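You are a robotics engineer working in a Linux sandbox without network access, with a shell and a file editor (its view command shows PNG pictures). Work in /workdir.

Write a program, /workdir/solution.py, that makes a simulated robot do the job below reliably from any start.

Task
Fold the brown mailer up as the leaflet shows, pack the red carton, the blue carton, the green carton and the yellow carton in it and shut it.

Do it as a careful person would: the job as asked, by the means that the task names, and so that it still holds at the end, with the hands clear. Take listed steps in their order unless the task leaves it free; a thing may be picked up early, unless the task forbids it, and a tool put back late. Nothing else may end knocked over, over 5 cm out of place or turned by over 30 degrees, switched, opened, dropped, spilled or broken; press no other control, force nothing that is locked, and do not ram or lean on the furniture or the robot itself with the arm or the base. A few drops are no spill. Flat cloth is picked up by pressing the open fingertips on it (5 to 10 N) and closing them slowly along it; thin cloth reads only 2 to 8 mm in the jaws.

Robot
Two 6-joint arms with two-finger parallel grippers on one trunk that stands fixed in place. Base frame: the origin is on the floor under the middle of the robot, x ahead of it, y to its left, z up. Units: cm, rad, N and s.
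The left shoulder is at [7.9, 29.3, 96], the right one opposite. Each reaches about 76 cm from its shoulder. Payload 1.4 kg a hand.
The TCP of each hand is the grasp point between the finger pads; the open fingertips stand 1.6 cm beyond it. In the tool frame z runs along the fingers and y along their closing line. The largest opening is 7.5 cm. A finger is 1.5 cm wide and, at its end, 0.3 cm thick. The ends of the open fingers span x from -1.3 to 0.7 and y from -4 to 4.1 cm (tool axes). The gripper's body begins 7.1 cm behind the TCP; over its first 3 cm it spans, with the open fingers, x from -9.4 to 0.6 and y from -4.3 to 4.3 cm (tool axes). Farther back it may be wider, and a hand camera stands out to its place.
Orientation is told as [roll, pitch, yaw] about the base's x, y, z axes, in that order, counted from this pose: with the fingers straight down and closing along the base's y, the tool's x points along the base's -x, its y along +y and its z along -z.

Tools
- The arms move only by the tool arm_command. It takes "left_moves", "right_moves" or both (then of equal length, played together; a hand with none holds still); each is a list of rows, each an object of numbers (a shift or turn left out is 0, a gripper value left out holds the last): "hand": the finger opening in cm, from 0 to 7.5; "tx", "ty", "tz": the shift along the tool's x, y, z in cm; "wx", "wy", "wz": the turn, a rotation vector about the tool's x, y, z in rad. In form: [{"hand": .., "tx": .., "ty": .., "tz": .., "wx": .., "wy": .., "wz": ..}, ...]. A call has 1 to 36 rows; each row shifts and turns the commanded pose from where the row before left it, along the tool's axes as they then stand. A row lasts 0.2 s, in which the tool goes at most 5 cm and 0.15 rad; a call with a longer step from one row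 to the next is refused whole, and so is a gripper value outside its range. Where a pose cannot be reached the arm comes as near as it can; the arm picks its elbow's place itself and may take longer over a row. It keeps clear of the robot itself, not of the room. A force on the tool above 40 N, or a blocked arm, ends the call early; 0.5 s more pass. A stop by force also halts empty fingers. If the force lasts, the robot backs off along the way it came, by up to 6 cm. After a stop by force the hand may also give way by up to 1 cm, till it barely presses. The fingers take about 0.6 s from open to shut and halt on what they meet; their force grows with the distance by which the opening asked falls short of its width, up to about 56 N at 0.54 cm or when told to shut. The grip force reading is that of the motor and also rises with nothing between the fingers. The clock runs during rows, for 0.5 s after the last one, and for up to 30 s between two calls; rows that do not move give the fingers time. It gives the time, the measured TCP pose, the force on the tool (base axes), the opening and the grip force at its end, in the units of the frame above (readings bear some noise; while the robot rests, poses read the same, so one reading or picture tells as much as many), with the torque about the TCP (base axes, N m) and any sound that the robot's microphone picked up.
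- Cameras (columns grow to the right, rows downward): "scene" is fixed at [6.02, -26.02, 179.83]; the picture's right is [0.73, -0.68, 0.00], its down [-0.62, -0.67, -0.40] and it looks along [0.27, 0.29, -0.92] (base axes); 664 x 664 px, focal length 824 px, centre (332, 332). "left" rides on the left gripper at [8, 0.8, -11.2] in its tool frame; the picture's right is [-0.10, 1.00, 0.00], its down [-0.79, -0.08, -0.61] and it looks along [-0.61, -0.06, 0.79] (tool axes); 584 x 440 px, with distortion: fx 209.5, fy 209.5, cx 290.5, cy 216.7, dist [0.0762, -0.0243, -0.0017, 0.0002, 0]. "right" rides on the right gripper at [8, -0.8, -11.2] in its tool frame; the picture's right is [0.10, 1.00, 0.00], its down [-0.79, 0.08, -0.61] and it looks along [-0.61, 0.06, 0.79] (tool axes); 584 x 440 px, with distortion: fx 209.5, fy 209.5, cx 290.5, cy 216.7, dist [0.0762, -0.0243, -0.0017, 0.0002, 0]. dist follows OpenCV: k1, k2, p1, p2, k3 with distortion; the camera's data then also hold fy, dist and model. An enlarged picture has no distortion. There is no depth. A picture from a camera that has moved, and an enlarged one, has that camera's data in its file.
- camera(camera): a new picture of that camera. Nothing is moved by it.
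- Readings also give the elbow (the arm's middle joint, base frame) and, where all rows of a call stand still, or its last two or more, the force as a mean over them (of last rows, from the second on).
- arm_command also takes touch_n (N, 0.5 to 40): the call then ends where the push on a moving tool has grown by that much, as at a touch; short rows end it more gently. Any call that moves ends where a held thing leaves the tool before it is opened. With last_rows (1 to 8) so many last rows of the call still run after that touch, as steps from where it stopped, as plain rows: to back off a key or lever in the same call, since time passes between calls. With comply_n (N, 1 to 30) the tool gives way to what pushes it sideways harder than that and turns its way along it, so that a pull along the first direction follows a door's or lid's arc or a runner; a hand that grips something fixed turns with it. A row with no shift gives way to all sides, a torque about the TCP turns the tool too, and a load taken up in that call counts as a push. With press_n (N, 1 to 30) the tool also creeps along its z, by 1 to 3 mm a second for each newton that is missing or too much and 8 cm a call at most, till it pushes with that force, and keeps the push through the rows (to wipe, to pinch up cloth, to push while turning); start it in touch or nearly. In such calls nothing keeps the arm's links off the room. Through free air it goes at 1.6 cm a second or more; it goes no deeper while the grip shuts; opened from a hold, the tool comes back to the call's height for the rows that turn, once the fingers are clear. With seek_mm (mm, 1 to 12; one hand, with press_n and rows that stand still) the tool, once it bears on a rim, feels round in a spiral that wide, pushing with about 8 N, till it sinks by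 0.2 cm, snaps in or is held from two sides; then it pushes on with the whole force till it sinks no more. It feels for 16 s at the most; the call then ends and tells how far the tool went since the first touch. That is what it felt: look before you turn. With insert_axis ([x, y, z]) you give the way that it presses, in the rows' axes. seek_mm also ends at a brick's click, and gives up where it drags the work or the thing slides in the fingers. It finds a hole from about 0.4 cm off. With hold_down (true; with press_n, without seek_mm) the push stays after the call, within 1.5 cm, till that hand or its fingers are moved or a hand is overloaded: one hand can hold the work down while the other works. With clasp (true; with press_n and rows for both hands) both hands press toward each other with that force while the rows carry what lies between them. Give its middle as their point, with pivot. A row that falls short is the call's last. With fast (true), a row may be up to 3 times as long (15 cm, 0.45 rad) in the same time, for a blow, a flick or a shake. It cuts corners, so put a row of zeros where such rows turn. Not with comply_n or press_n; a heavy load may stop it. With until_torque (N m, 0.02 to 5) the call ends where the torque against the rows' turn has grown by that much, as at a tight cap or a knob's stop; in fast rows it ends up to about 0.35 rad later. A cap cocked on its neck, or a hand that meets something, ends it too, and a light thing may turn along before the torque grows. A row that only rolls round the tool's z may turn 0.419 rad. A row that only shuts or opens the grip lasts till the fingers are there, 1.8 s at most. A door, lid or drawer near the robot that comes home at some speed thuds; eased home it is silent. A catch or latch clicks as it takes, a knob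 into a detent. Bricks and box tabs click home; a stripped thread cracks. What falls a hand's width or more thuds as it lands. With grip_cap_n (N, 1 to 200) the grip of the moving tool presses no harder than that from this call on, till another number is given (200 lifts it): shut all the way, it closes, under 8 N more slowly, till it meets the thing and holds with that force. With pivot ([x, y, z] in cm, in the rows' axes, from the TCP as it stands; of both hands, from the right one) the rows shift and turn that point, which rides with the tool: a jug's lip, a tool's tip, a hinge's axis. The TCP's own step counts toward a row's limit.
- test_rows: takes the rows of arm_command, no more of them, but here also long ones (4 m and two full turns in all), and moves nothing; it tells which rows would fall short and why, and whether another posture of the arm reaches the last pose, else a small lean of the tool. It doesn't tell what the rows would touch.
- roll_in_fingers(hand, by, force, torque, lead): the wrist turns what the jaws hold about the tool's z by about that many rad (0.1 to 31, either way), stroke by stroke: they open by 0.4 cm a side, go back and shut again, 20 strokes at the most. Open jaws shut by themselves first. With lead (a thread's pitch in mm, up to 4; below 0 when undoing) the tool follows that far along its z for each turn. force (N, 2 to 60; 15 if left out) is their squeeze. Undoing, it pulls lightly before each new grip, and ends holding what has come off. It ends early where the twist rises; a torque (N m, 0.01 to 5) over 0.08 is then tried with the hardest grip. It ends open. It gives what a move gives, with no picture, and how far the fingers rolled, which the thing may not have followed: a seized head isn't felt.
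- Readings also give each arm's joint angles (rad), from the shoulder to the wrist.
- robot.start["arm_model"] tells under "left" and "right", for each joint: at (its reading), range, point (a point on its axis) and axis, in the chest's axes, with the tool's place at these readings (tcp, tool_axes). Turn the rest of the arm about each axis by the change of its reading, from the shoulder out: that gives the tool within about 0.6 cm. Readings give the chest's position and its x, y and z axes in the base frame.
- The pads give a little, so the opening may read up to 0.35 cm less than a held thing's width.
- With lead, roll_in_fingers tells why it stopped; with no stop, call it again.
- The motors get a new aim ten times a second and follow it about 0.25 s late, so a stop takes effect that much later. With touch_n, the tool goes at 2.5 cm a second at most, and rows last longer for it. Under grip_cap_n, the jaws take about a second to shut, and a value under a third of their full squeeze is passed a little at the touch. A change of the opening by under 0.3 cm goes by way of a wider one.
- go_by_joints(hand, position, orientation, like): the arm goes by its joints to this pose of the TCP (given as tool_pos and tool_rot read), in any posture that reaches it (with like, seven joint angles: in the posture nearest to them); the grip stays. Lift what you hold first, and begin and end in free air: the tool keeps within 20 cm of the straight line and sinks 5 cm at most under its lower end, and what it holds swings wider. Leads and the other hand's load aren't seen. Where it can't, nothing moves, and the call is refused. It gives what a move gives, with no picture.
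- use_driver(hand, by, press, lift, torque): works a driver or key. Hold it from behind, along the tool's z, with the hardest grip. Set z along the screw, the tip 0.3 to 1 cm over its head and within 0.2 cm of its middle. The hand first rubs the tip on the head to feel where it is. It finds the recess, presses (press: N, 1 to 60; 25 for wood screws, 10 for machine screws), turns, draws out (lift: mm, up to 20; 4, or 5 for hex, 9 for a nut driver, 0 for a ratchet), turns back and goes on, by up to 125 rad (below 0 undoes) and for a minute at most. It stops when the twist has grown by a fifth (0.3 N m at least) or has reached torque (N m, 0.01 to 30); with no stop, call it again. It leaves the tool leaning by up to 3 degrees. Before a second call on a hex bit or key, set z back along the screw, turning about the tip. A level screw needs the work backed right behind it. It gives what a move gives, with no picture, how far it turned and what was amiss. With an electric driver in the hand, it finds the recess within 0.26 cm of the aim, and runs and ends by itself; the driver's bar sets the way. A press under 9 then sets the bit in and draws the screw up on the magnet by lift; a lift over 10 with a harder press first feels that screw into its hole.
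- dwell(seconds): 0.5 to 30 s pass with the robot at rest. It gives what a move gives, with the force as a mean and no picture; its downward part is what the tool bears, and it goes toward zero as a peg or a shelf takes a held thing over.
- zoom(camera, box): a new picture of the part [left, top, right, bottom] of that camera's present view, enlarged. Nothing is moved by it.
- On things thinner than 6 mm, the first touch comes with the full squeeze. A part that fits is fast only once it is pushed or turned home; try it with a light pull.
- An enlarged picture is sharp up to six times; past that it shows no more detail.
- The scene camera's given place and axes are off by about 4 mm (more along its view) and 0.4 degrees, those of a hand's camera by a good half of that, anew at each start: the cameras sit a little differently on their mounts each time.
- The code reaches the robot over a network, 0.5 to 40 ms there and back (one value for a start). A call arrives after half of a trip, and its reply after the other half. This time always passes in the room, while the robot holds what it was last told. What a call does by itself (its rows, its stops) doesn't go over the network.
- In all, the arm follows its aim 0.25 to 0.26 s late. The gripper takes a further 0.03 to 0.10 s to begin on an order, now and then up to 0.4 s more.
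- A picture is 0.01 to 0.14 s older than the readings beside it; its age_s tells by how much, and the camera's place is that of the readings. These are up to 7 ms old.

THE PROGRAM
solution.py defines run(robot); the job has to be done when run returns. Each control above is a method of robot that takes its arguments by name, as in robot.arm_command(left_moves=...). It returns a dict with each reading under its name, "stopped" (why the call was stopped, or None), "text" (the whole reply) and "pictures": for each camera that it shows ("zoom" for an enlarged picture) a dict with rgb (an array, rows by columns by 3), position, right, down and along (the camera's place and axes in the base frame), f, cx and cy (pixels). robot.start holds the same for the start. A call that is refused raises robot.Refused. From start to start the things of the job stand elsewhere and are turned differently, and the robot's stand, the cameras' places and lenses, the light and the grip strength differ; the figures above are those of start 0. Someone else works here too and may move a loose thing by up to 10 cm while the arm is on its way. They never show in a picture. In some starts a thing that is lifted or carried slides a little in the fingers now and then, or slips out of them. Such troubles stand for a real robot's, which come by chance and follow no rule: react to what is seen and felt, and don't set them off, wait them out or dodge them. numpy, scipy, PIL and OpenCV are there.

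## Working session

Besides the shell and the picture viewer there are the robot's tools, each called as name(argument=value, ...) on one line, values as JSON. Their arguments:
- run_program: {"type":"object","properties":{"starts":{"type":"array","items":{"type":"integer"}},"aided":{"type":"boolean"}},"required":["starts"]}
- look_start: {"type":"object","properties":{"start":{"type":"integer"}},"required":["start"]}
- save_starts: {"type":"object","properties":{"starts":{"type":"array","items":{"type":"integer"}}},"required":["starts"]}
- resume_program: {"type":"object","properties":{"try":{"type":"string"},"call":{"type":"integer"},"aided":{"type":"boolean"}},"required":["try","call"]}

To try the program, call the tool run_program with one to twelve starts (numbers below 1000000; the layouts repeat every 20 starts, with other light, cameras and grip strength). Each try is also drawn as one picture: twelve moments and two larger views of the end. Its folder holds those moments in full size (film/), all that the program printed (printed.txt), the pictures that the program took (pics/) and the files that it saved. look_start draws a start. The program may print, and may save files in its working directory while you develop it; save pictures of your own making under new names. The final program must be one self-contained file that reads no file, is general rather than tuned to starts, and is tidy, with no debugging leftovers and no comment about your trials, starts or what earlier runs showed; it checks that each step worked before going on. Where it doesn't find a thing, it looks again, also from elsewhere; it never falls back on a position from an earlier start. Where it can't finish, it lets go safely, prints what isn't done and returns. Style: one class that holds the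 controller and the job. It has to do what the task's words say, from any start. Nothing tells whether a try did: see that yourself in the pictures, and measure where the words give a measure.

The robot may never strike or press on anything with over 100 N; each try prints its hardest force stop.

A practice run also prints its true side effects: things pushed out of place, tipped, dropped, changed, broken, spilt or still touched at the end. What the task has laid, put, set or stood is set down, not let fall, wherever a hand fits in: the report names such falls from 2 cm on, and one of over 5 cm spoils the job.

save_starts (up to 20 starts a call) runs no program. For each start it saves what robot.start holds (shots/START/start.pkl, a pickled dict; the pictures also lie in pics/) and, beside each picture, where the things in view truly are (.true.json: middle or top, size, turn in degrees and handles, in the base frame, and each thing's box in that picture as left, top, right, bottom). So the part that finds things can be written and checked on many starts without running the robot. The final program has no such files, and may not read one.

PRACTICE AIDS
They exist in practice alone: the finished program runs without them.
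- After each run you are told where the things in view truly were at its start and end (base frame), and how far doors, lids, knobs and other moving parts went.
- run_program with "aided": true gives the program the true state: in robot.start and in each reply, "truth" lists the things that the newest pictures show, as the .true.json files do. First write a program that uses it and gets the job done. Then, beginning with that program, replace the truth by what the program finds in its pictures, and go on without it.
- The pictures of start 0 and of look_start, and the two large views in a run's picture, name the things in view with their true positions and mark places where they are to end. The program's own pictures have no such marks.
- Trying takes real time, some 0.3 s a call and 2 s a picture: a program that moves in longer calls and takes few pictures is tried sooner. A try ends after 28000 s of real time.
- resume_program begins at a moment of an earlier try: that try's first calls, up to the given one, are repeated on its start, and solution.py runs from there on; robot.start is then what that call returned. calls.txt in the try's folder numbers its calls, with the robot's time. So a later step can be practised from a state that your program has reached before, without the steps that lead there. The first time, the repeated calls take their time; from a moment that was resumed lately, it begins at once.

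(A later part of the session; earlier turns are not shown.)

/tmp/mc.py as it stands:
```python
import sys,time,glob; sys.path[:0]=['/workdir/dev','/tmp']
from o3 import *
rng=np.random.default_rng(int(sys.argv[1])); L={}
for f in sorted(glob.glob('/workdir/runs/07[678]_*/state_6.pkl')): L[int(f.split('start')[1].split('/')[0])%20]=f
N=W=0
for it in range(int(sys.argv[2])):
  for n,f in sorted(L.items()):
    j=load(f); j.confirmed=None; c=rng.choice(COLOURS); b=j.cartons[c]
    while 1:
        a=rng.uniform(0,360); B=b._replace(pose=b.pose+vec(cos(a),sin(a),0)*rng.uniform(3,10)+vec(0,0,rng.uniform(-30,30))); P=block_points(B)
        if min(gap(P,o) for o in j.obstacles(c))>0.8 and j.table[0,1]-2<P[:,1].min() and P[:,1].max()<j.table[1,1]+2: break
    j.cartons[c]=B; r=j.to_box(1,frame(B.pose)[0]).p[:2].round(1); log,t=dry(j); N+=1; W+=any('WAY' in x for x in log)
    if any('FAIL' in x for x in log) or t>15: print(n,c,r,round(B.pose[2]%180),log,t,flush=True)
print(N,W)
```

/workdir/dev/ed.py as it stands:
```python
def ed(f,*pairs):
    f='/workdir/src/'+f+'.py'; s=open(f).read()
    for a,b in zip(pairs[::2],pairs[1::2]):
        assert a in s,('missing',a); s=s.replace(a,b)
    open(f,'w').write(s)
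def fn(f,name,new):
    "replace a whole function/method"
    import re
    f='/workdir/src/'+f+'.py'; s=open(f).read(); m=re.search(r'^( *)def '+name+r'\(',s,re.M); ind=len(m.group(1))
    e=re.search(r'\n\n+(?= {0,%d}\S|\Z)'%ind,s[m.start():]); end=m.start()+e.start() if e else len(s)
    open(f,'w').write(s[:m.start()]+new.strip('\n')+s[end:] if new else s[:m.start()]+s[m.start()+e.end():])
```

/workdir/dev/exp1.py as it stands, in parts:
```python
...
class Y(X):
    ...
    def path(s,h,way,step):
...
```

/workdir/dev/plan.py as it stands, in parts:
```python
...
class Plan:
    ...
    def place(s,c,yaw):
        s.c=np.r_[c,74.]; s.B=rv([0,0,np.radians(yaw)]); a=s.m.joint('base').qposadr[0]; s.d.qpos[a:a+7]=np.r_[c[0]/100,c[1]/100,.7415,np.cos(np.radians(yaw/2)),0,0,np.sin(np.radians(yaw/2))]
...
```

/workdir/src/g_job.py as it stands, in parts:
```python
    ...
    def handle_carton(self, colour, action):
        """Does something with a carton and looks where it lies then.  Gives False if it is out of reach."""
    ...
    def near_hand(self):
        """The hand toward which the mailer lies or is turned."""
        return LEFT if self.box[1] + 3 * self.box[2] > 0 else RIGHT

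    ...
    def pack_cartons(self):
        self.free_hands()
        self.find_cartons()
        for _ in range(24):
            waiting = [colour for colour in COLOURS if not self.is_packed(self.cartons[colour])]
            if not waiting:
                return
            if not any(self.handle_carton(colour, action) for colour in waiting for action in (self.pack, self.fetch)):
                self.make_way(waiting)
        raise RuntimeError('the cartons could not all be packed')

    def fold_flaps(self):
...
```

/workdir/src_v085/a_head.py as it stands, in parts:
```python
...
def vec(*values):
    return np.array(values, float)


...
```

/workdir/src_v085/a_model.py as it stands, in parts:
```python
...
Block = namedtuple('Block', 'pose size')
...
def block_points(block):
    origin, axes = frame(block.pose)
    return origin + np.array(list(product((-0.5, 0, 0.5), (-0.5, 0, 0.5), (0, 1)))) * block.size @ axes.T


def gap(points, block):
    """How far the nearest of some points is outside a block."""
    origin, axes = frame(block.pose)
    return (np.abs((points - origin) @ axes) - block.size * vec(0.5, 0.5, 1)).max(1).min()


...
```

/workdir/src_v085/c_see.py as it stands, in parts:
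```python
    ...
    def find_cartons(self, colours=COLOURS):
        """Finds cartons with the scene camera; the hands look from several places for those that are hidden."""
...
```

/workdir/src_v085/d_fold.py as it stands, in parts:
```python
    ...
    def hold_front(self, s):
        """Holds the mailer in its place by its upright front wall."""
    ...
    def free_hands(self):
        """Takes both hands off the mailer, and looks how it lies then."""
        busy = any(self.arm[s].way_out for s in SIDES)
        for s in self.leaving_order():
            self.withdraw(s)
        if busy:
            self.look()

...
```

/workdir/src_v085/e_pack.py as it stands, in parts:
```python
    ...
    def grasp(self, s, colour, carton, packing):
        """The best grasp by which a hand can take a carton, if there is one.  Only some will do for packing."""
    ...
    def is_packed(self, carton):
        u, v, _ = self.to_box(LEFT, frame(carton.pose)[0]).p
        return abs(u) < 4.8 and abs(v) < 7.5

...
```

```bash
cd /workdir && cat src/c_see.py src/f_lid.py src/build.py
```

```text
    # ------------------------------------------------------------------ seeing

    def arm_parts(self, s, q, p, R):
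        """The corners of the convex parts of an arm, from its joint angles and its hand's pose."""
        _, shoulder, elbow, wrist, hand, _ = forward(self.arm[s], q)[2]
        links = (shoulder, elbow), (elbow + 5 * Z, wrist), (wrist, hand)
        return ([p + part @ R.T for part in hand_parts(self.width(s))]
                + [np.r_[corners(a, 3.6), corners(b, 3.6)] for a, b in links])

    def solids(self):
        """The corners of the robot's convex parts."""
        beam = [corners(vec(5, y, 82.9), vec(11.8, 6, 3)) for y in range(-36, 37, 12)]
        return beam + [part for s in SIDES for part in self.arm_parts(s, self.read_joints(s), *self.hand_pose(s))]

    def camera(self, eye):
        """A camera as it really stands, and its axes as the robot gives them."""
        if eye == SCENE:
            return self.scene, self.given_scene.R
        arm = self.arm[eye]
        return mounted(arm.lens, *self.hand_pose(eye), arm.fit), self.read_pose(eye)[1] @ arm.lens.R

    def view(self, eye, points=None):
        """Takes a picture: the whole one, or an enlarged one of the part that holds some points."""
        camera, given = self.camera(eye)
        if points is None:
            picture = self.robot.camera(camera=NAME[eye])['pictures'][NAME[eye]]
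        else:
            pixels = project(camera, points)
            low = np.clip(pixels.min(0), 0, camera.size - 80)
            box = np.r_[low, np.clip(pixels.max(0), low + 80, camera.size)].astype(int).tolist()
            picture = self.robot.zoom(camera=NAME[eye], box=box)['pictures']['zoom']
        taken = camera_of(picture)
        return view_of(picture, self.grey[eye], taken._replace(p=camera.p, R=camera.R @ given.T @ taken.R), self.solids())

    def state(self):
        return np.r_[self.box, list(self.fold.values())]

    def eyes(self):
        """The scene camera and those of the hands that are not at work."""
        return [SCENE] + [s for s in SIDES if not self.arm[s].way_out]

    def mailer_views(self, state, margin):
        origins, axes = shape_of(state)
        points = origins[EDGES.panel] + np.einsum('nij,nj->ni', axes[EDGES.panel], EDGES.point)
        return [self.view(eye, np.vstack([corners(point, vec(margin, margin, 1)) for point in points[::8]]))
                for eye in self.eyes()]

    def is_latched(self, hinge):
        return hinge[1] in self.latched and hinge[0] != 'wing'

    def slack(self):
        """How far the mailer's x, y, yaw and hinges are likely to have moved since the last look."""
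        def play(hinge):
            if self.is_latched(hinge):
                return 0.3
            return 3 if abs(self.fold[hinge]) > 3 or hinge == 'lid' else 0.7
        return np.r_[1.5, 1.5, 5, list(map(play, HINGES))]

    def adopt(self, state):
        self.box, self.fold = state[:3], dict(zip(HINGES, state[3:]))

    def glance(self, *hinges):
        """Finds the mailer if it lies about as expected.  The named hinges may be far from their supposed angles."""
        _, matched, state = fit_mailer(self.mailer_views(self.state(), 3), self.state(), self.slack(), hinges)
        if matched > 0.72:
            self.adopt(state)
        return matched > 0.72

    def look(self, *hinges):
        """Finds the mailer by a glance or, failing that, by a wide search from several places."""
        def best(fits):
            return max(fits, key=lambda fit: fit[0])
        hinges = [hinge for hinge in hinges if not self.is_latched(hinge)]
        if self.glance(*hinges):
            return
        expected, slack = self.state(), self.slack()
        loose = [hinge for hinge, play in zip(HINGES, slack[3:]) if play > 1 or hinge in hinges]
        for spot in (None, vec(-4, 27, 22), vec(4, 20, 30)):
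            for s in self.eyes()[1:] if spot is not None else ():
                self.go(s, Way(spot), wait=0.4)
            views = self.mailer_views(expected, 14)
            starts = expected, search_pose(views, expected, 12, 40)
            _, _, state = best(fit_mailer(views, start, slack, hinges) for start in starts)
            views = self.mailer_views(state, 3)
            _, matched, state = best(fit_mailer(views, state, slack, scan) for scan in (hinges, loose))
            if matched > 0.55:
                self.adopt(state)
                return
        raise InterruptedError('the mailer cannot be made out')

    def park(self, s, spot=PARKING[0]):
        """Takes a hand out to its side of the robot."""
        self.go(s, self.to_box(s, spot * vec(1, s, 1) + TABLE * Z)._replace(grip=7.5))

    def parking_places(self, s):
        """Where a hand may wait; first come the places where its arm hides least of the table."""
        def hidden(spot):
            q = self.solve(s, spot * vec(1, s, 1) + TABLE * Z, DOWN, EASY)[0]
            view = View(self.scene, depth_map(self.scene, self.arm_parts(s, q, *forward(self.arm[s], q)[:2])))
            return 0.02 * PARKING.index(spot) - in_sight(view, points).mean()
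        points = np.array(list(product(range(22, 65, 3), self.box[1] + np.arange(-21, 22, 3), [TABLE])))
        return sorted(PARKING, key=hidden)

    def find_blank(self, camera_slack=(0, 0)):
        """Finds the flat blank; with some slack, also corrects the scene camera's place by it."""
        flat = np.zeros(len(HINGES))
        for spots in zip(*map(self.parking_places, SIDES)):
            for s, spot in zip(SIDES, spots):
                self.park(s, spot)
            view = self.view(SCENE, corners(vec(41, 0, TABLE), vec(32, 40, 0)))
            state = search_pose([view], np.r_[34, 0, 0, flat], 24, 50)
            state, (view,), ((matched, seen),) = fit_edges(
                [view], state, np.r_[30, 30, 90, flat], camera_slack, (2, 1.4, 1, 0.6, 0.4, 0.4))
            if matched > max(0.8 * seen, 70):
                self.box, self.scene = state[:3], view.camera
                self.grey[SCENE] *= table_colour(view, state)
                self.note_table()
                return self.find_leaflet(view)
        raise RuntimeError('the mailer was not found')

    def note_table(self):
        """Notes the area in which the blank and the cartons lie."""
        origin, axes = frame(self.box)
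        points = np.vstack([origin + EDGES.point @ axes.T, *map(block_points, self.cartons.values())])[:, :2]
        self.table = np.array([points.min(0), points.max(0)])

    def find_leaflet(self, view):
        """Finds the leaflet: its foot, where the table beyond the blank turns white, and its two ends."""
        def contrast(points, step):
            lighter, darker = (np.where(in_sight(view, spots), sample(view, view.light, spots), np.nan)
                               for spots in (points + step, points - step))
            return np.ma.masked_invalid(np.clip(lighter - darker, -0.3, 0.3))

        def evidence(middle):
            along = middle + np.arange(-LEAFLET / 2, LEAFLET / 2, 0.5)[:, None] * V
            up = middle + 0.5 * U + np.arange(1, 25)[:, None] * (Z + U / 4)
            ends = [3 * abs(contrast(up + s * LEAFLET / 2 * V, 0.5 * V)).clip(0, 0.1) - 0.12 for s in SIDES]
            return sum(edge.filled(0).sum() for edge in (contrast(along, 0.7 * U) - 0.12, *ends))
        x, y = np.meshgrid(self.table[1, 0] + np.arange(-0.5, 16, 0.25), self.box[1] + np.arange(-15, 15, 0.5))
        table = np.dstack([x, y, np.full_like(x, TABLE)])
        rise = np.ma.median(contrast(table - 0.25 * U, 0.5 * U), axis=0).filled(0)
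        self.leaflet = max(table[:, np.argmax(rise > 0.2)], key=evidence)[:2]

    def viewpoint(self, s, target, distance, *angles):
        """The waypoint from which a hand's camera looks past the fingers at a point."""
        mirror = vec(1, s, 1)
        R = mirror[:, None] * stance(*angles) * mirror
        return self.to_box(s, target - R @ (distance * vec(-0.25, 0, 0.97) + self.arm[s].lens.p), R)._replace(grip=7.5)

    def calibrate(self, s):
        """Learns where a hand really is from pictures of the flat blank, taken in many postures."""
        arm, sightings = self.arm[s], []
        target = self.to_base(s, Way(vec(5, 1, 0))).p
        self.park(-s)
        for distance, *angles in POSTURES:
            way = self.viewpoint(s, target, distance, *angles)
            way = next((raised for raised in (way._replace(p=way.p + up * Z) for up in range(0, 13, 2))
                        if raised.p[2] > 8 and self.room(s, raised, None) > 3.5), None)
            if way is None or self.strain(s, way) > 25:
                continue
            self.go(s, way, wait=0.4)
            _, (view,), ((matched, seen),) = fit_edges(
                [self.view(s)], self.state(), 0 * self.state(), (2, 6), (4, 3, 2, 1.4, 1, 0.6, 0.4, 0.4))
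            if matched > max(0.85 * seen, 70):
                sightings.append((self.read_joints(s), view.camera))
                arm.fit = fit_arm(arm, sightings)
                self.grey[s] *= table_colour(view, self.state()) ** (1 / len(sightings))
        self.go(s, Way(self.aim(s).p + 6 * Z))
        return len(sightings) >= 9

    def recentre(self):
        """Shifts all that the scene camera has given to the distance at which the arms find it, as they know it better."""
        p = vec(32, 0, TABLE + 4)
        shift = np.mean([true_pose(arm, inverse(arm, p, DOWN, EASY)[0], arm.fit)[0] - p
                         for arm in self.arm.values()], axis=0) * U
        for arm in self.arm.values():
            arm.fit[12:15] -= shift
            arm.aim = arm.aim._replace(p=arm.aim.p - shift)
        self.scene = self.scene._replace(p=self.scene.p - shift)
        self.find_blank()

    def survey(self):
        """Finds the blank, calibrates both hands on it, and finds the cartons."""
        self.find_blank((0.5, 0.5))
        for s in SIDES:
            for _ in range(3):
                before, enough = self.box, self.calibrate(s)
                self.find_blank()
                if enough and np.abs(self.box - before).max() < 0.4:
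                    break
                self.arm[s].fit[:] = 0
            else:
                raise RuntimeError(f'the {NAME[s]} hand could not be calibrated')
        self.recentre()
        self.find_cartons()
        self.note_table()
        self.lead = self.lead_hand()
        self.choose_work_place()

    def carton_area(self):
        return self.table + vec(-1, 1)[:, None] * vec(10, 20)

    def find_cartons(self, colours=COLOURS):
        """Finds cartons with the scene camera; the hands look from several places for those that are hidden."""
        def is_clear(misfit, carton):
            return misfit < 0.15 or misfit < 0.5 and self.is_packed(carton)
        area = self.carton_area()
        best = {colour: self.see_carton(SCENE, colour, self.cartons.get(colour)) for colour in colours}
        for spot, eye in [(None, SCENE), *product((None, vec(0, 3, 0), vec(10, 16, 0), vec(-2, 16, 0)), SIDES)]:
            missing = [colour for colour in colours if not is_clear(*best[colour])]
            if not missing:
                break
            if spot is not None:
                target = vec(max(self.box[0], 35), self.box[1], TABLE) + spot * vec(1, eye, 1)
                self.approach(eye, self.viewpoint(eye, target, 40, -60, 15, 15))
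            elif eye != SCENE:
                self.withdraw(eye)
            wide = self.view(eye, corners(vec(*area.mean(0), TABLE), vec(*np.ptp(area, axis=0) / 2, 0)))
            for colour in missing:
                found = self.see_carton(eye, colour, fit_carton(wide, colour, area)[1])
                best[colour] = min(best[colour], found, key=lambda pair: pair[0])
            if spot is not None:
                self.withdraw(eye)
        for colour, (misfit, carton) in best.items():
            if misfit > 0.7:
                raise RuntimeError(f'the {colour} carton was not found')
            self.cartons[colour] = carton

    def see_carton(self, eye, colour, guess):
        """Takes a close look at where a carton should be.  Gives the misfit and the block that is seen."""
        if guess is None:
            return np.inf, None
        view = self.view(eye, corners(frame(guess.pose)[0] + Z, vec(6, 6, 2)))
        return fit_carton(view, colour, self.carton_area())

    # ------------------------------------------------------------------ the lid

    def lid_frame(self, angle):
        """The lid's hinge, the way along the lid from it, and the lid's inward normal."""
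        slope = self.fold['back'] + angle
        return arc(BACK_HINGE, U, Z, WALL, self.fold['back']), arc(0, U, Z, 1, slope), arc(0, Z, -U, 1, slope)

    def curl(self, s, hinge, out, inside, R, radius, force, start, angle):
        """Folds a flap of the lid: one fingertip goes round with it, the other stays behind the lid."""
        def touch(a, push=0.0):
            give = np.interp(a, [0, 20, 100, 150], [0, 0.7, 0.7, 0]) * inside
            tip = arc(give, out, inside, radius, a) - arc(0, inside, -out, CARD / 2 + 0.35 * max(cos(a), 0), a)
            grip = max(tip @ inside + np.interp(a, [90, 130], [0.7, 0.2]), 0)
            along = cos(a) * np.interp(a, [110, 140], [1, 0.3]) * inside - sin(a) * out
            return Way(hinge + tip - grip / 2 * inside, R, grip, push * along)
        self.go(s, Way(hinge + radius * out - 3.3 * inside, R, 0), step=2.5)
        extra = 0
        for a in (0, 16, 32, 48, 64):
            self.go(s, touch(a, (force + extra) * (a >= start)), step=0.8)
            while extra < 3 and a >= start and (touch(a).p - self.tip(s)) @ inside > 0.5:
                extra += 0.75
                self.go(s, touch(a, force + extra))
        self.go(s, *[touch(a, force) for a in np.linspace(80, angle, 4)], step=0.8, wait=4)
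        self.go(s, *[touch(a) for a in np.linspace(angle, 45, 5)[1:]], step=1.5)
        self.arm[s].way_out.insert(0, Way(touch(45).p + 4 * out, R))

    def fold_tuck(self, s, angle):
        self.hold_lid(-s, 8, self.work)
        hinge, along, inside = self.lid_frame(self.fold['lid'])
        hinge = hinge + LID * along + 2 * V
        R = stance(-90, 90 - self.fold['back'] - self.fold['lid'], 25)
        self.approach(s, Way(vec(5, 18, 21), R, 0), Way(hinge + 7 * along - 3.3 * inside + 4 * V, R))
        self.curl(s, hinge, along, inside, R, 3.6, 4.2, self.fold['tuck'], angle)
        self.fold['tuck'] = 60

    def fold_wing(self, s, angle):
        self.hold_front(-s)
        self.fold['back'] = 89
        hinge, along, inside = self.lid_frame(self.fold['lid'])
        hinge = hinge + 4 * along + WING_V * V
        R = stance(-90, 90 - self.fold['back'] - self.fold['lid'], 72)
        self.approach(s, Way(hinge + 9 * V - 3.3 * inside + Z, R, 0))
        self.curl(s, hinge, V, inside, R, 3.1, 2.5, self.fold['wing', s], angle)
        self.fold['wing', s] = 93

    def on_lid(self, angle, radius=6.5):
        """The place of a fingertip on the outside of the lid."""
        hinge, along, inside = self.lid_frame(angle)
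        return hinge + radius * along - 0.25 * inside - 1.5 * V

    def astride(self, lid, tuck, radii, force):
        """The waypoint with one fingertip on the lid and one on the tuck, at some distances from their hinges."""
        hinge, along, inside = self.lid_frame(lid)
        on_tuck = arc(hinge + LID * along - 1.5 * V, along, inside, radii[1], tuck) - arc(0, inside, -along, 0.25, tuck)
        return pads(on_tuck, self.on_lid(lid, radii[0]), stance(inward=25)[:, 2], force)

    def lower_lid(self, s):
        """Creases the lid's hinge by bearing down on its far edge, so that the box does not slide."""
        def on_edge(lid):
            return self.astride(lid, np.interp(lid, [10, 50], [102, 76]), (9.2, 2.3), -1.6 / sin(max(lid, 15)) * Z)
        if np.linalg.norm((self.box - self.work)[:2]) > 2:
            self.hold_front(-s)
        self.free_hands()
        place, rest = self.box, self.fold['lid']
        p, R, _, _ = on_edge(rest)
        self.approach(s, Way(vec(p[0], 16, p[2] + 6), R, 3.9), Way(p + 4.5 * Z))
        self.go(s, Way(p, force=-3 * Z), on_edge(rest), step=0.5)
        self.fold.update({'back': 90, 'lid': 22, 'tuck': 100})
        self.arm[s].way_out = [Way(vec(-1, -1.5, 19), grip=5), Way(vec(0, 16, 19))]
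        self.go(s, on_edge(rest / 2 + 11), on_edge(22), step=0.6)
        self.look()
        if np.linalg.norm((self.box - place)[:2]) > 1.8:
            raise InterruptedError('the box slides instead')
        self.fold.update({'back': 90, 'lid': 31, 'tuck': 65})
        self.go(s, *map(on_edge, (32, 42, 52)), step=0.6, wait=3)

    def tuck_in(self, s):
        """Brings the lid down between two fingertips, one of which bends the tuck in behind the front wall.

        The lid is first pressed until it resists, or it would yield in place of the tuck.
        The other hand backs the box meanwhile.
        """
        def on_both(lid, tuck, radius):
            _, along, inside = self.lid_frame(lid)
            push, spring = np.clip((tuck - 58) / 12, 0, 4.2), min(0.45 * (lid - rest), 15.5)
            force = arc(0, inside, -along, push, tuck) + (spring - push * (3.1 + LID * cos(tuck))) / 6.5 * inside
            return self.astride(lid, tuck, (6.5, radius), force)

        def on_lid_alone(lid, u, z, force):
            return pads(vec(u, -1.5, z), self.on_lid(lid), stance(inward=25)[:, 2], -force * Z)
        self.free_hands()
        behind, backing = 8.5 + 15 * cos(min(self.fold['back'], 90)), vec(HALF_U + 0.85, 0, 2.2)
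        self.approach(-s, Way(vec(behind, 17, 10), stance(inward=58), 0), Way(vec(behind, 0, 2.2)))
        self.go(-s, Way(backing), step=0.8)
        rest, bent, trim = min(self.fold['back'] + self.fold['lid'] - 90, 52), self.fold['tuck'], np.zeros(3)
        self.fold['back'] = 90
        start = on_both(rest, bent, 3.2)
        start = swung(start, start.p - start.grip / 2 * start.R[:, 1], turn(y=-20))
        self.approach(s, Way(vec(start.p[0], 16, start.p[2] + 6), start.R, start.grip), Way(start.p + 5 * Z))
        self.go(s, Way(start.p), step=1.2)
        for lid, tuck, radius in ((40, bent, 3.6), (48, bent + 4, 3.8), (48, 82, 3.8), (48, 94, 3.8), (48, 103, 3.7),
                                  (50, 109, 3.5), (55, 110, 3.1), (61, 110, 2.8), (67, 109, 2.8)):
            way = on_both(max(lid, rest), tuck, radius)
            self.arm[s].holds, self.arm[s].way_out = 'tuck', [Way(way.p + 9 * Z, grip=7.5), Way(way.p + vec(0, 18, 10))]
            for _ in range(3):
                self.move({s: [way._replace(force=way.force + trim)],
                           -s: [Way(backing, force=-max(way.force[0] + trim[0] - 1.5, 0) * U)]}, step=0.6)
                miss = (way.p - self.tip(s)) * (U + Z) + max(self.tip(-s)[0] - backing[0], 0) * U
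                trim = np.clip(trim + 1.8 * miss, -2.5, 2.5)
                if np.linalg.norm(miss) < 0.2:
                    break
        self.move({s: [on_lid_alone(73, -5.6, 6.8, 2.5)], -s: [Way(backing, force=0 * Z)]}, step=0.3)
        self.go(s, on_lid_alone(79, -6.8, 7.5, 3), on_lid_alone(88, -7, 7.5, 4), step=0.6, wait=3)
        self.fold.update({'lid': 88, 'tuck': 90})

    def press_lid(self, s):
        """Presses the tucked-in lid home."""
        self.free_hands()
        R = stance(inward=10)
        self.approach(s, Way(vec(-2, 16, 16), R, 0), Way(vec(-2, -1.5, 14)))
        self.go(s, Way(self.on_lid(62, 8)), step=1.5)
        self.go(s, Way(self.on_lid(90, 8), force=-3 * Z), Way(force=-8 * Z), step=0.6, wait=5)
        self.fold.update({'lid': 90, 'tuck': 90})

"""build.py [final | key=value ...]  (state=path embeds a saved state; x=file appends a file)"""
import sys,base64,pickle
def build(args):
    src=''.join(open('/workdir/src/'+f+'.py').read() for f in 'a_head a_model a_see b_ctrl c_see d_fold e_pack f_lid g_job'.split())
    if 'final' in args: return src
    src+=open('/workdir/src/z_dev.py').read()
    for a in args:
        k,v=a.split('=',1)
        src+='STATE=%r\n'%base64.b64encode(pickle.dumps(pickle.load(open(v,'rb'))['state']) if '/rec/' in v else open(v,'rb').read()).decode() if k=='state' else open(v).read() if k=='x' else a+'\n'
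    return src
if __name__=='__main__': s=build(sys.argv[1:]); compile(s,'s','exec'); open('/workdir/solution.py','w').write(s)
```

```bash
cd /workdir && cat /tmp/ord.py; cat dev/mc.py; cat dev/ed.py; cat dev/sum.py; cat src/z_dev.py
```

```text
import sys; sys.path.insert(0,'/workdir/dev')
from mc import *
for f in sorted(glob.glob('/workdir/runs/%s_*/state_6.pkl'%sys.argv[1]),key=lambda f:int(f.split('start')[1].split('/')[0])%20):
    j=load(f); j.confirmed=None; j.placed={}; log,t=dry(j); o=''.join(l[-1] for l in log if l[:4]=='pack')
    if o!='rbgy' or len(log)>6: print(f[14:26],' '.join(log),t,'' if o=='rbgy' else 'ORDER')
"Monte Carlo of the packing plan: mc.py SEED ROUNDS"
from off import *
import time,glob
def dry(j):
    log=[]; t=time.time(); j.find_cartons=j.free_hands=j.look=lambda *a:None; j.go=j.bring=j.put_down=j.settle=lambda *a,**k:None; j.pick=lambda s,c,g:log.append(sys._getframe(1).f_code.co_name[:4]+c[0])
    def hf(s): j.cartons={c:b._replace(pose=b.pose+j.work-j.box) if j.is_packed(b) else b for c,b in j.cartons.items()}; j.box=j.work; log.append('WAY')
    j.hold_front=hf
    try: j.pack_cartons()
    except RuntimeError as e: log.append('FAIL')
    return log,round(time.time()-t)
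if __name__=='__main__':
  rng=np.random.default_rng(int(sys.argv[1])); L={}
  for f in sorted(glob.glob('/workdir/runs/07[678]_*/state_6.pkl')): L[int(f.split('start')[1].split('/')[0])%20]=f
  N=W=0
  for it in range(int(sys.argv[2])):
    for n,f in sorted(L.items()):
      j=load(f); j.confirmed=None; c=rng.choice(COLOURS); b=j.cartons[c]
      while 1:
        a=rng.uniform(0,360); B=b._replace(pose=b.pose+vec(cos(a),sin(a),0)*rng.uniform(3,10)+vec(0,0,rng.uniform(-30,30))); P=block_points(B)
        if min(gap(P,o) for o in j.obstacles(c))>0.8 and j.table[0,1]-2<P[:,1].min() and P[:,1].max()<j.table[1,1]+2: break
      j.cartons[c]=B; r=j.to_box(1,frame(B.pose)[0]).p[:2].round(1); log,t=dry(j); N+=1; W+=any('WAY' in x for x in log)
      if any('FAIL' in x for x in log) or t>15: print(n,c,r,round(B.pose[2]%180),log,t,flush=True)
  print(N,W)
def ed(f,*pairs):
    f='/workdir/src/'+f+'.py'; s=open(f).read()
    for a,b in zip(pairs[::2],pairs[1::2]):
        assert a in s,('missing',a); s=s.replace(a,b)
    open(f,'w').write(s)
def fn(f,name,new):
    "replace a whole function/method"
    import re
    f='/workdir/src/'+f+'.py'; s=open(f).read(); m=re.search(r'^( *)def '+name+r'\(',s,re.M); ind=len(m.group(1))
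    e=re.search(r'\n\n+(?= {0,%d}\S|\Z)'%ind,s[m.start():]); end=m.start()+e.start() if e else len(s)
    open(f,'w').write(s[:m.start()]+new.strip('\n')+s[end:] if new else s[:m.start()]+s[m.start()+e.end():])
"sum.py RUN [start..] : one compact summary per try"
import sys,re,glob
for f in sorted(glob.glob('/workdir/runs/%s_*/log.txt'%sys.argv[1]),key=lambda f:int(re.search(r'start(\d+)',f)[1])):
    n=re.search(r'start(\d+)',f)[1]
    if sys.argv[2:] and n not in sys.argv[2:]: continue
    o=[]
    for l in open(f):
        if l.startswith('== MARK'): o.append('|%s@%s'%(l.split()[2],l.split()[4]))
        elif l.startswith('  look') and '[' in l:
            H=re.findall(r'\[(\w+)=(-?\d+)\]',l); H=H[:1] if H[0][1] in('89','90','91') and len(H)==3 else H
            for h,a in H:
                e=re.search(r' %s([+-]\d+\??)'%h,l.split('|')[-1])
                if a not in('0','-0'): o.append('%s%s'%(h,a)+('(%s)'%e[1] if e and abs(int(e[1].strip('?')))>3 else ''))
        elif 'GUARD' in l or 'WIDE' in l: o.append('<'+' '.join(l.split()).replace('WIDE look','W')[:70]+'>')
        elif '!!' in l:
            if 'thud' in l: o.append('THUD')
        elif l.startswith('  CAL'):
            w=l.split()
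            if max(map(float,w[4].split(',')[:3]))>.12 or int(w[2])<10: o.append('<CAL %s %s %s>'%(w[1],w[2],w[4]))
        elif re.match(r'[a-z]|FAILED R|\w*Error|Stopped|The mailer',l): o.append('{'+re.sub(r'stopped in row \d+ |the |\(the read.*|; the comm.*|approached as far as the arm can: ','',l.strip())[:110]+'}')
        elif l.startswith('END'): o.append('END '+' '.join(re.findall(r'box \S+|\b(?:Lid|T|[LR]w)=\S+',l)))
    p=[]
    for x in o:
        if x[0]=='{' and x in p: x='{"}'
        p.append(x)
    print('##',n,*p)


# ======================================================================== DEV
import pickle, sys, base64, traceback, os
np.set_printoptions(suppress=True, linewidth=250, precision=2)
TN = {'front wall': 'front', 'back wall': 'back', 'lid': 'lid', 'tuck flap': 'tuck'}
SH = {'base': 'tip', 'front': 'F', 'back': 'B', 'lid': 'Lid', 'tuck': 'T'}
for s_ in SIDES:
    for a_, b_, c_ in (('front ear', 'front ear', 'fe'), ('back ear', 'back ear', 'be'), ('outer wall', 'outer', 'o'), ('wall top', 'top', 't'), ('inner wall', 'inner', 'i'), ('lid wing', 'wing', 'w')):
        TN[NAME[s_] + ' ' + a_] = (b_, s_); SH[b_, s_] = NAME[s_][0].upper() + c_
fm = lambda v, d=1: ','.join('%.*f' % (d, x + 0) for x in v)
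class Tap:
    def __init__(t, r, job): t.r = r; t.job = job; t.start = r.start; t.Refused = r.Refused; t.n = 0
    def __getattr__(t, k):
        def f(**kw):
            t.n += 1; out = getattr(t.r, k)(**kw); t.job.absorb(out); t.job.keep(k, kw, out); return out
        return f
class Dev(MailerJob):
    def __init__(s, robot):
        s.log = open('log.txt', 'w'); s.T = dict(fold=dict.fromkeys(HINGES, 0.), cartons={}); s.shown = dict(s.T['fold']); s.recs = []; s.stand_in = type(robot).__name__ == 'Sim'
        tap = Tap(robot, s)
        if STATE:
            d = pickle.loads(base64.b64decode(STATE)); tap.n = d.pop('n'); s.__dict__.update(thaw(d)); s.robot = tap
            for a in s.arm.values(): vars(a).setdefault('adrift', False)
        else: MailerJob.__init__(s, tap)
        s.absorb(robot.start)
    def say(s, *a): print(*a, file=s.log, flush=True)
    def absorb(s, out):
        s.fresh = set()
        for t in out.get('truth', []):
            if t['name'] == 'brown mailer': s.T['raw'] = vec(*t['centre'][:2], (t['yaw'] + 180) % 180 - 90)
            if 'map' in s.T and 'centre' in t and 'yaw' in t:
                (a, A), (b, B) = map(frame, s.T['map']); t = dict(t, centre=(a + A @ B.T @ (t['centre'] - b)).tolist(), yaw=t['yaw'] + s.T['map'][0][2] - s.T['map'][1][2])
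            if t['name'] == 'brown mailer': s.T['box'] = vec(*t['centre'][:2], (t['yaw'] + 180) % 180 - 90); s.T['z'] = t['centre'][2] - 74; s.T['tilt'] = s.T['fold']['base'] = t['tilt']; s.fresh.add('box')
            elif 'now' in t: s.T['fold'][TN[t['name'][13:]]] = t['now']; s.fresh.add(TN[t['name'][13:]]); s.T.setdefault('when', {})[TN[t['name'][13:]]] = s.robot.n
            elif t['name'].endswith('carton'): s.T['cartons'][t['name'][:-7]] = t
    def keep(s, k, kw, out):
        if k in ('zoom', 'camera') and out.get('pictures') and SAVE:
            pic = dict(list(out['pictures'].values())[0]); pic['rgb'] = cv2.imencode('.png', pic['rgb'])[1]
            os.makedirs('rec', exist_ok=True); pickle.dump(dict(n=s.robot.n, k=k, kw=kw, pic=pic, truth=out.get('truth'), T=s.T, state=s.frozen()), open('rec/%04d.pkl' % s.robot.n, 'wb'))
    def tr(s, full=False):
        if 'box' not in s.T: return ''
        o = 'box %s/%.0f' % (fm(s.T['box']), s.T['tilt'])
        for k, a in list(s.T['fold'].items())[1:]:
            if abs(a - s.shown[k]) > 2 or (full and abs(a) > 1.5): o += ' %s=%.0f' % (SH[k], a); s.shown[k] = a
        return o
    def caller(s):
        f = sys._getframe(2)
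        while f.f_code.co_name in ('go', 'move', 'settle'): f = f.f_back
        return f.f_code.co_name
    def move(s, ways, **kw):
        h = list(ways)[0]
        if s.caller() in SPLIT and len(ways) == 1 and len(ways[h]) > 1:
            for w in ways[h][:-1]: s.move({h: [w]}, **dict(kw, wait=0)); PICS and s.view(SCENE, corners(frame(s.box)[0] + 10 * Z, vec(9, 14, 12)))
            return s.move({h: ways[h][-1:]}, **kw)
        try: MailerJob.move(s, ways, **kw)
        finally:
            h = list(ways)[0]; L = s.reading; a = s.aim(h).p; F = s.to_box(h, frame(s.box)[0] + L[NAME[h] + '_contact_force']).p; st = s.solve(h, *s.arm[h].aim[:2], s.arm[h].q)[1]
            s.say('%d %.0f %s %s @%s e%s F%s w%.2f' % (s.robot.n, L['t'], s.caller(), NAME[h][0], fm(a), fm(s.tip(h) - a), fm(F, 0), s.width(h)), 'STRAIN%d' % st if st > 4 else '', s.tr())
            if s.stand_in and s.caller() in SNAP: s.robot.r.snap(s.caller())
    def play(s, rows, options):
        out = MailerJob.play(s, rows, options); x = [l for l in s.reading['text'].split('\n') if 'heard' in l or 'HIT' in l]
        s.absorb(s.reading)
        if out[0] or x: s.say('  !!', (out[0] or '').replace("(the readings are from after the stop)", "")[:150], *x)
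        return out
    def frozen(s):
        return freeze({k: v for k, v in s.__dict__.items() if k not in ('log', 'recs', 'robot', 'stand_in', 'steps')} | dict(n=s.robot.n, reading={k: v for k, v in s.reading.items() if k != 'pictures'}))
    def mark(s, name):
        pickle.dump(s.frozen(), open('state_%s.pkl' % name, 'wb')); s.say('== MARK', name, 'call', s.robot.n, 't', s.reading['t'], s.tr(True))
        if s.stand_in: s.robot.r.dump(name)
    def until(s, what, *a, **k):
        s.say('--', what); MailerJob.until(s, what, *a, **k)
    def blind(s): return s.stand_in and not RENDER
    def true_cartons(s):
        return {c: Block(vec(*t['centre'][:2], t['yaw']), CARTON) for c, t in s.T['cartons'].items()}
    def survey(s):
        if not s.blind(): return MailerJob.survey(s)
        s.box = s.T['box']; s.cartons = s.true_cartons(); o, A = frame(s.box)
        P = np.vstack([o + p.outline @ A.T for p in PANELS.values()] + [block_points(c) for c in s.cartons.values()])[:, :2]; s.table = np.array([P.min(0), P.max(0)]); s.leaflet = vec(s.box[0] + 31, s.box[1]); s.lead = s.lead_hand(); s.choose_work_place()
    def look(s, *hinges):
        s.asked = hinges; s.looks = getattr(s, 'looks', 0) + 1
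        if s.blind(): s.robot.zoom()
        elif TRUTH: s.mailer_views(s.state(), 3)
        else:
            n0 = s.robot.n; pri = dict(s.fold)
            try: MailerJob.look(s, *hinges)
            except InterruptedError:
                if not GUARD: s.say('  GUARD LOST', n0 + 1); raise
                s.say('  GUARD lost')
            if s.robot.n - n0 > 3: s.say('  WIDE look', n0 + 1, s.robot.n - n0)
        if TRUTH or s.blind(): s.box = s.T['box'] + NOISE * np.random.randn(3) * [.1, .1, .5]; s.fold.update(s.T['fold']); s.say('  look', s.tr(), *['[%s=%.0f%s]' % (SH[h], s.fold[h], '' if s.robot.n - s.T.get('when', {}).get(h, 0) < 4 else '?') for h in hinges])
        else:
            new = lambda h: h == 'base' or s.T.get('when', {}).get(h, 0) > n0
            s.say('  look', n0 + 1, fm(s.box), *['[%s=%.0f]' % (SH[h], s.fold[h]) for h in hinges], *(['| err', fm(s.box - s.T['box'])] + ['%s%+.0f%s' % (SH[h], s.fold[h] - a, '' if new(h) else '?') for h, a in s.T['fold'].items() if abs(s.fold[h] - a) > (2 if h in hinges else 5) and (new(h) or h in hinges)] if 'box' in s.T else []))
            if 'box' in s.T:
                bad = [h for h, a in s.T['fold'].items() if new(h) and abs(s.fold[h] - a) > (25 if h[0] in ('top', 'inner') else 12)]
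                far = np.abs((s.box - s.T['box']) * [1, 1, .25]).max() > .8
                if bad or far: s.say('  GUARD', n0 + 1, 'pose' * bool(far), *['%s %.0f>%.0f(%.0f)' % (SH[h], pri[h], s.fold[h], s.T['fold'][h]) for h in bad])
                if far and GUARD: s.box = s.T['box']
                if GUARD: s.fold.update({h: s.T['fold'][h] for h in s.T['fold'] if h in bad or (far and new(h))})
    def find_cartons(s, *a):
        if s.blind(): s.look(); s.cartons = s.true_cartons()
        else: MailerJob.find_cartons(s, *a)
        s.say('  cartons', *['%s %s/%.0f' % (c, fm(s.to_box(1, frame(b.pose)[0]).p[:2]), (b.pose[2] - s.box[2]) % 180) for c, b in s.cartons.items()])
    def see_carton(s, eye, colour, guess):
        if s.blind(): return 0, s.true_cartons()[colour]
        m, b = MailerJob.see_carton(s, eye, colour, guess)
        if b: s.say('  see', NAME[eye], '%.2f' % m, s.cerr(colour, b), '' if b.size[2] == 2 else 'TIPPED')
        return m, b
    def cerr(s, c, b):
        if c not in s.T['cartons']: return c + ' ?'
        e = b.pose - s.true_cartons()[c].pose; e[2] = (e[2] + 90) % 180 - 90; return c + ' ' + fm(e)
    def find_blank(s, *a):
        MailerJob.find_blank(s, *a); s.say('  blank', fm(s.box, 2), s.tr(), 'leaflet', s.leaflet)
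        if 'raw' in s.T: s.T['map'] = s.box.copy(), s.T['raw']; s.T['box'] = s.box.copy()
    def calibrate(s, h):
        global fit_arm; keep = fit_arm; got = []
        def spy(arm, sg): got[:] = sg; return keep(arm, sg)
        fit_arm = spy
        try: ok = MailerJob.calibrate(s, h)
        finally: fit_arm = keep
        arm = s.arm[h]; E = []
        for q, seen in got:
            p, R = true_pose(arm, q, arm.fit); c = mounted(arm.lens, p, R, arm.fit); W = seen.R @ c.R.T; E.append(np.r_[seen.p + W @ (p - c.p) - p, np.degrees(rotation_vector(W))])
        s.say('  CAL', NAME[h], len(got), 'rms', fm(np.std(E, 0), 2), 'fit', fm(arm.fit, 1)); return ok
    def view(s, eye, points=None):
        f = sys._getframe(1); who = []
        while f.f_back: who.append(f.f_code.co_name); f = f.f_back
        s.why = dict(eye=eye, who=who, hinges=getattr(s, 'asked', ())); return MailerJob.view(s, eye, points)
def freeze(x):
    if isinstance(x, SimpleNamespace): return ('__ns', freeze(vars(x)))
    if hasattr(x, '_fields'): return ('__nt', type(x).__name__, [freeze(v) for v in x])
    if isinstance(x, dict): return {k: freeze(v) for k, v in x.items()}
    return [freeze(v) for v in x] if isinstance(x, list) else x
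def thaw(x):
    if isinstance(x, tuple) and len(x) and isinstance(x[0], str):
        if x[0] == '__ns': return SimpleNamespace(**thaw(x[1]))
        if x[0] == '__nt': return globals()[x[1]](*thaw(x[2]))
    if isinstance(x, dict): return {k: thaw(v) for k, v in x.items()}
    return [thaw(v) for v in x] if isinstance(x, list) else x
GUARD = False; ANCHOR = False; SPLIT = (); PICS = False; RENDER = False; STATE = None; TRUTH = True; SAVE = True; NOISE = 0; SNAP = (); FIRST = 0; LAST = 9; EXTRA = None
def run(robot):
    j = Dev(robot); globals()['print'] = lambda *a, **k: __import__('builtins').print(*a, **(k or dict(file=j.log, flush=True)))
    try:
        if ANCHOR: [j.anchor(h) for h in SIDES if not j.arm[h].holds]
        steps = [(name, lambda k=k, step=step: (step(), j.mark(k + 1))) for k, (name, step) in list(enumerate(j.steps()))[FIRST:LAST]]
        j.steps = lambda: steps; j.run()
        if EXTRA: EXTRA(j)
    except Exception:
        j.say('FAILED', ''.join(traceback.format_exc().splitlines(True)[-1 if sys.exc_info()[0] is RuntimeError else -8:]))
    j.say('END', j.tr(True))
```

```bash
cd /workdir/dev && cat > /tmp/e1.py <<'EOF'
import sys; sys.path.insert(0,'/workdir/dev')
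from ed import *
fn('e_pack','make_way','''
    def make_way(self, colour):
        """Slides the box as little as it takes for a hand to reach a carton, if that helps."""
        def clearance(place):
            return min(gap(block_points(carton), Block(place, vec(11, 18.5, 3)))
                       for carton in self.cartons.values() if not self.is_packed(carton))

        def helps(place):
            trial = copy(self)
            trial.box = place
            return (self.table[0, 1] + 13 < place[1] < self.table[1, 1] - 13
                    and place[0] > max(self.table[0, 0] + 7, 30)
                    and min(clearance(place), clearance((self.box + place) / 2)) > min(clearance(self.box), 0.5)
                    and any(trial.grasp(s, colour, self.cartons[colour], False) for s in SIDES))
        shifts = sorted(product((-6, -3, 0, 3), (-8, -4, 0, 4, 8), (0,)), key=np.linalg.norm)[1:]
        for self.work in filter(helps, self.box * (U + V) + shifts):
            self.hold_front(self.near_hand())
            self.free_hands()
            self.find_cartons()
            return True
        return False
''')
ed('g_job','''            if not any(self.handle_carton(colour, action) for colour in waiting for action in (self.pack, self.fetch)):
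                self.make_way(waiting)
''','''            if not any(self.handle_carton(colour, action)
                       for colour in waiting for action in (self.pack, self.fetch, self.make_way)):
                raise RuntimeError(f'the {waiting[0]} carton cannot be reached')
''')
EOF
python3 /tmp/e1.py; cd /workdir; python3 src/build.py TRUTH=False GUARD=False; cat dev/off.py; time python3 /tmp/ord.py '0[78][589]'
```

```text
"offline: load(state path) gives a job without a robot"
import sys,pickle; sys.path.insert(0,'/workdir/src')
import build
G={}; exec(build.build([]),G); globals().update({k:v for k,v in G.items() if not k.startswith('__')})
def load(p):
    d=pickle.load(open(p,'rb')); d=d.get('state',d); d.pop('n',0); j=MailerJob.__new__(MailerJob); j.__dict__.update(thaw(d)); return j
LY={1:2.3,3:15,4:7.9,5:8.2,6:6.1,8:11.4,9:6.9,13:2.7}
def load74(n,k):
    j=load('/workdir/runs/074_start%d/state_%d.pkl'%(n,k)); j.leaflet=vec(j.leaflet,LY[n]); return j
def stub(j,verbose=False):
    j.play=lambda rows,o:(None,0); j.tip=lambda s:j.aim(s).p; j.look=lambda *a:None; j.width=lambda s:0.25 if j.arm[s].holds not in COLOURS else 3; j.anchor=lambda s:None
    mv=j.move
    def move(ways,**k):
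        mv(ways,**k); s=list(ways)[0]; f=sys._getframe(1)
        while f.f_code.co_name in('go','settle'): f=f.f_back
        if verbose and f.f_code.co_name!='withdraw': print(f.f_code.co_name,s,j.aim(s).p.round(1),round(j.arm[s].aim.grip,1),round(j.solve(s,*j.arm[s].aim[:2],j.arm[s].q)[1]))
    j.move=move; return j
079_start40/ shifr packr WAY shifb packb packg packy 2 
079_start20/ shifr packr WAY shifb packb packg packy 2 
085_start40/ shifr packr WAY shifb packb packg packy 2 
078_start32/ packr WAY shifb packb packg shify packy 1 
079_start33/ WAY shifr packr packb shifg packg packy 1 
078_start33/ WAY shifr packr packb shifg packg packy 1 
079_start53/ WAY shifr packr packb shifg packg packy 1 
real	0m25.734s
user	0m25.731s
sys	0m0.090s
```

```bash
cd /workdir && grep -h "  cartons" runs/085_*/log.txt runs/079_*/log.txt runs/078_*/log.txt | python3 -c "
import sys,re,numpy as np
U=[]
for l in sys.stdin:
    for c,u,v,a in re.findall(r'(\w+) (-?[\d.]+),(-?[\d.]+)/(\d+)',l):
        u,v=float(u),float(v)
        if abs(u)<5.5 and abs(v)<8.5: U.append((u,abs(v)))
U=np.array(U); print(len(U)); h,e=np.histogram(U[:,0],np.arange(-5.5,5.6,0.5)); print(list(zip(e,h))); h,e=np.histogram(U[:,1],np.arange(0,9,0.5)); print(list(zip(e,h)))
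" | sed 's/np.float64//g; s/np.int64//g'
```

```text
490
[((-5.5), (0)), ((-5.0), (0)), ((-4.5), (0)), ((-4.0), (0)), ((-3.5), (0)), ((-3.0), (4)), ((-2.5), (1)), ((-2.0), (3)), ((-1.5), (103)), ((-1.0), (49)), ((-0.5), (6)), ((0.0), (8)), ((0.5), (0)), ((1.0), (7)), ((1.5), (17)), ((2.0), (99)), ((2.5), (120)), ((3.0), (35)), ((3.5), (37)), ((4.0), (1)), ((4.5), (0)), ((5.0), (0))]
[((0.0), (2)), ((0.5), (0)), ((1.0), (0)), ((1.5), (0)), ((2.0), (3)), ((2.5), (28)), ((3.0), (131)), ((3.5), (141)), ((4.0), (99)), ((4.5), (27)), ((5.0), (22)), ((5.5), (14)), ((6.0), (16)), ((6.5), (3)), ((7.0), (4)), ((7.5), (0)), ((8.0), (0))]
```

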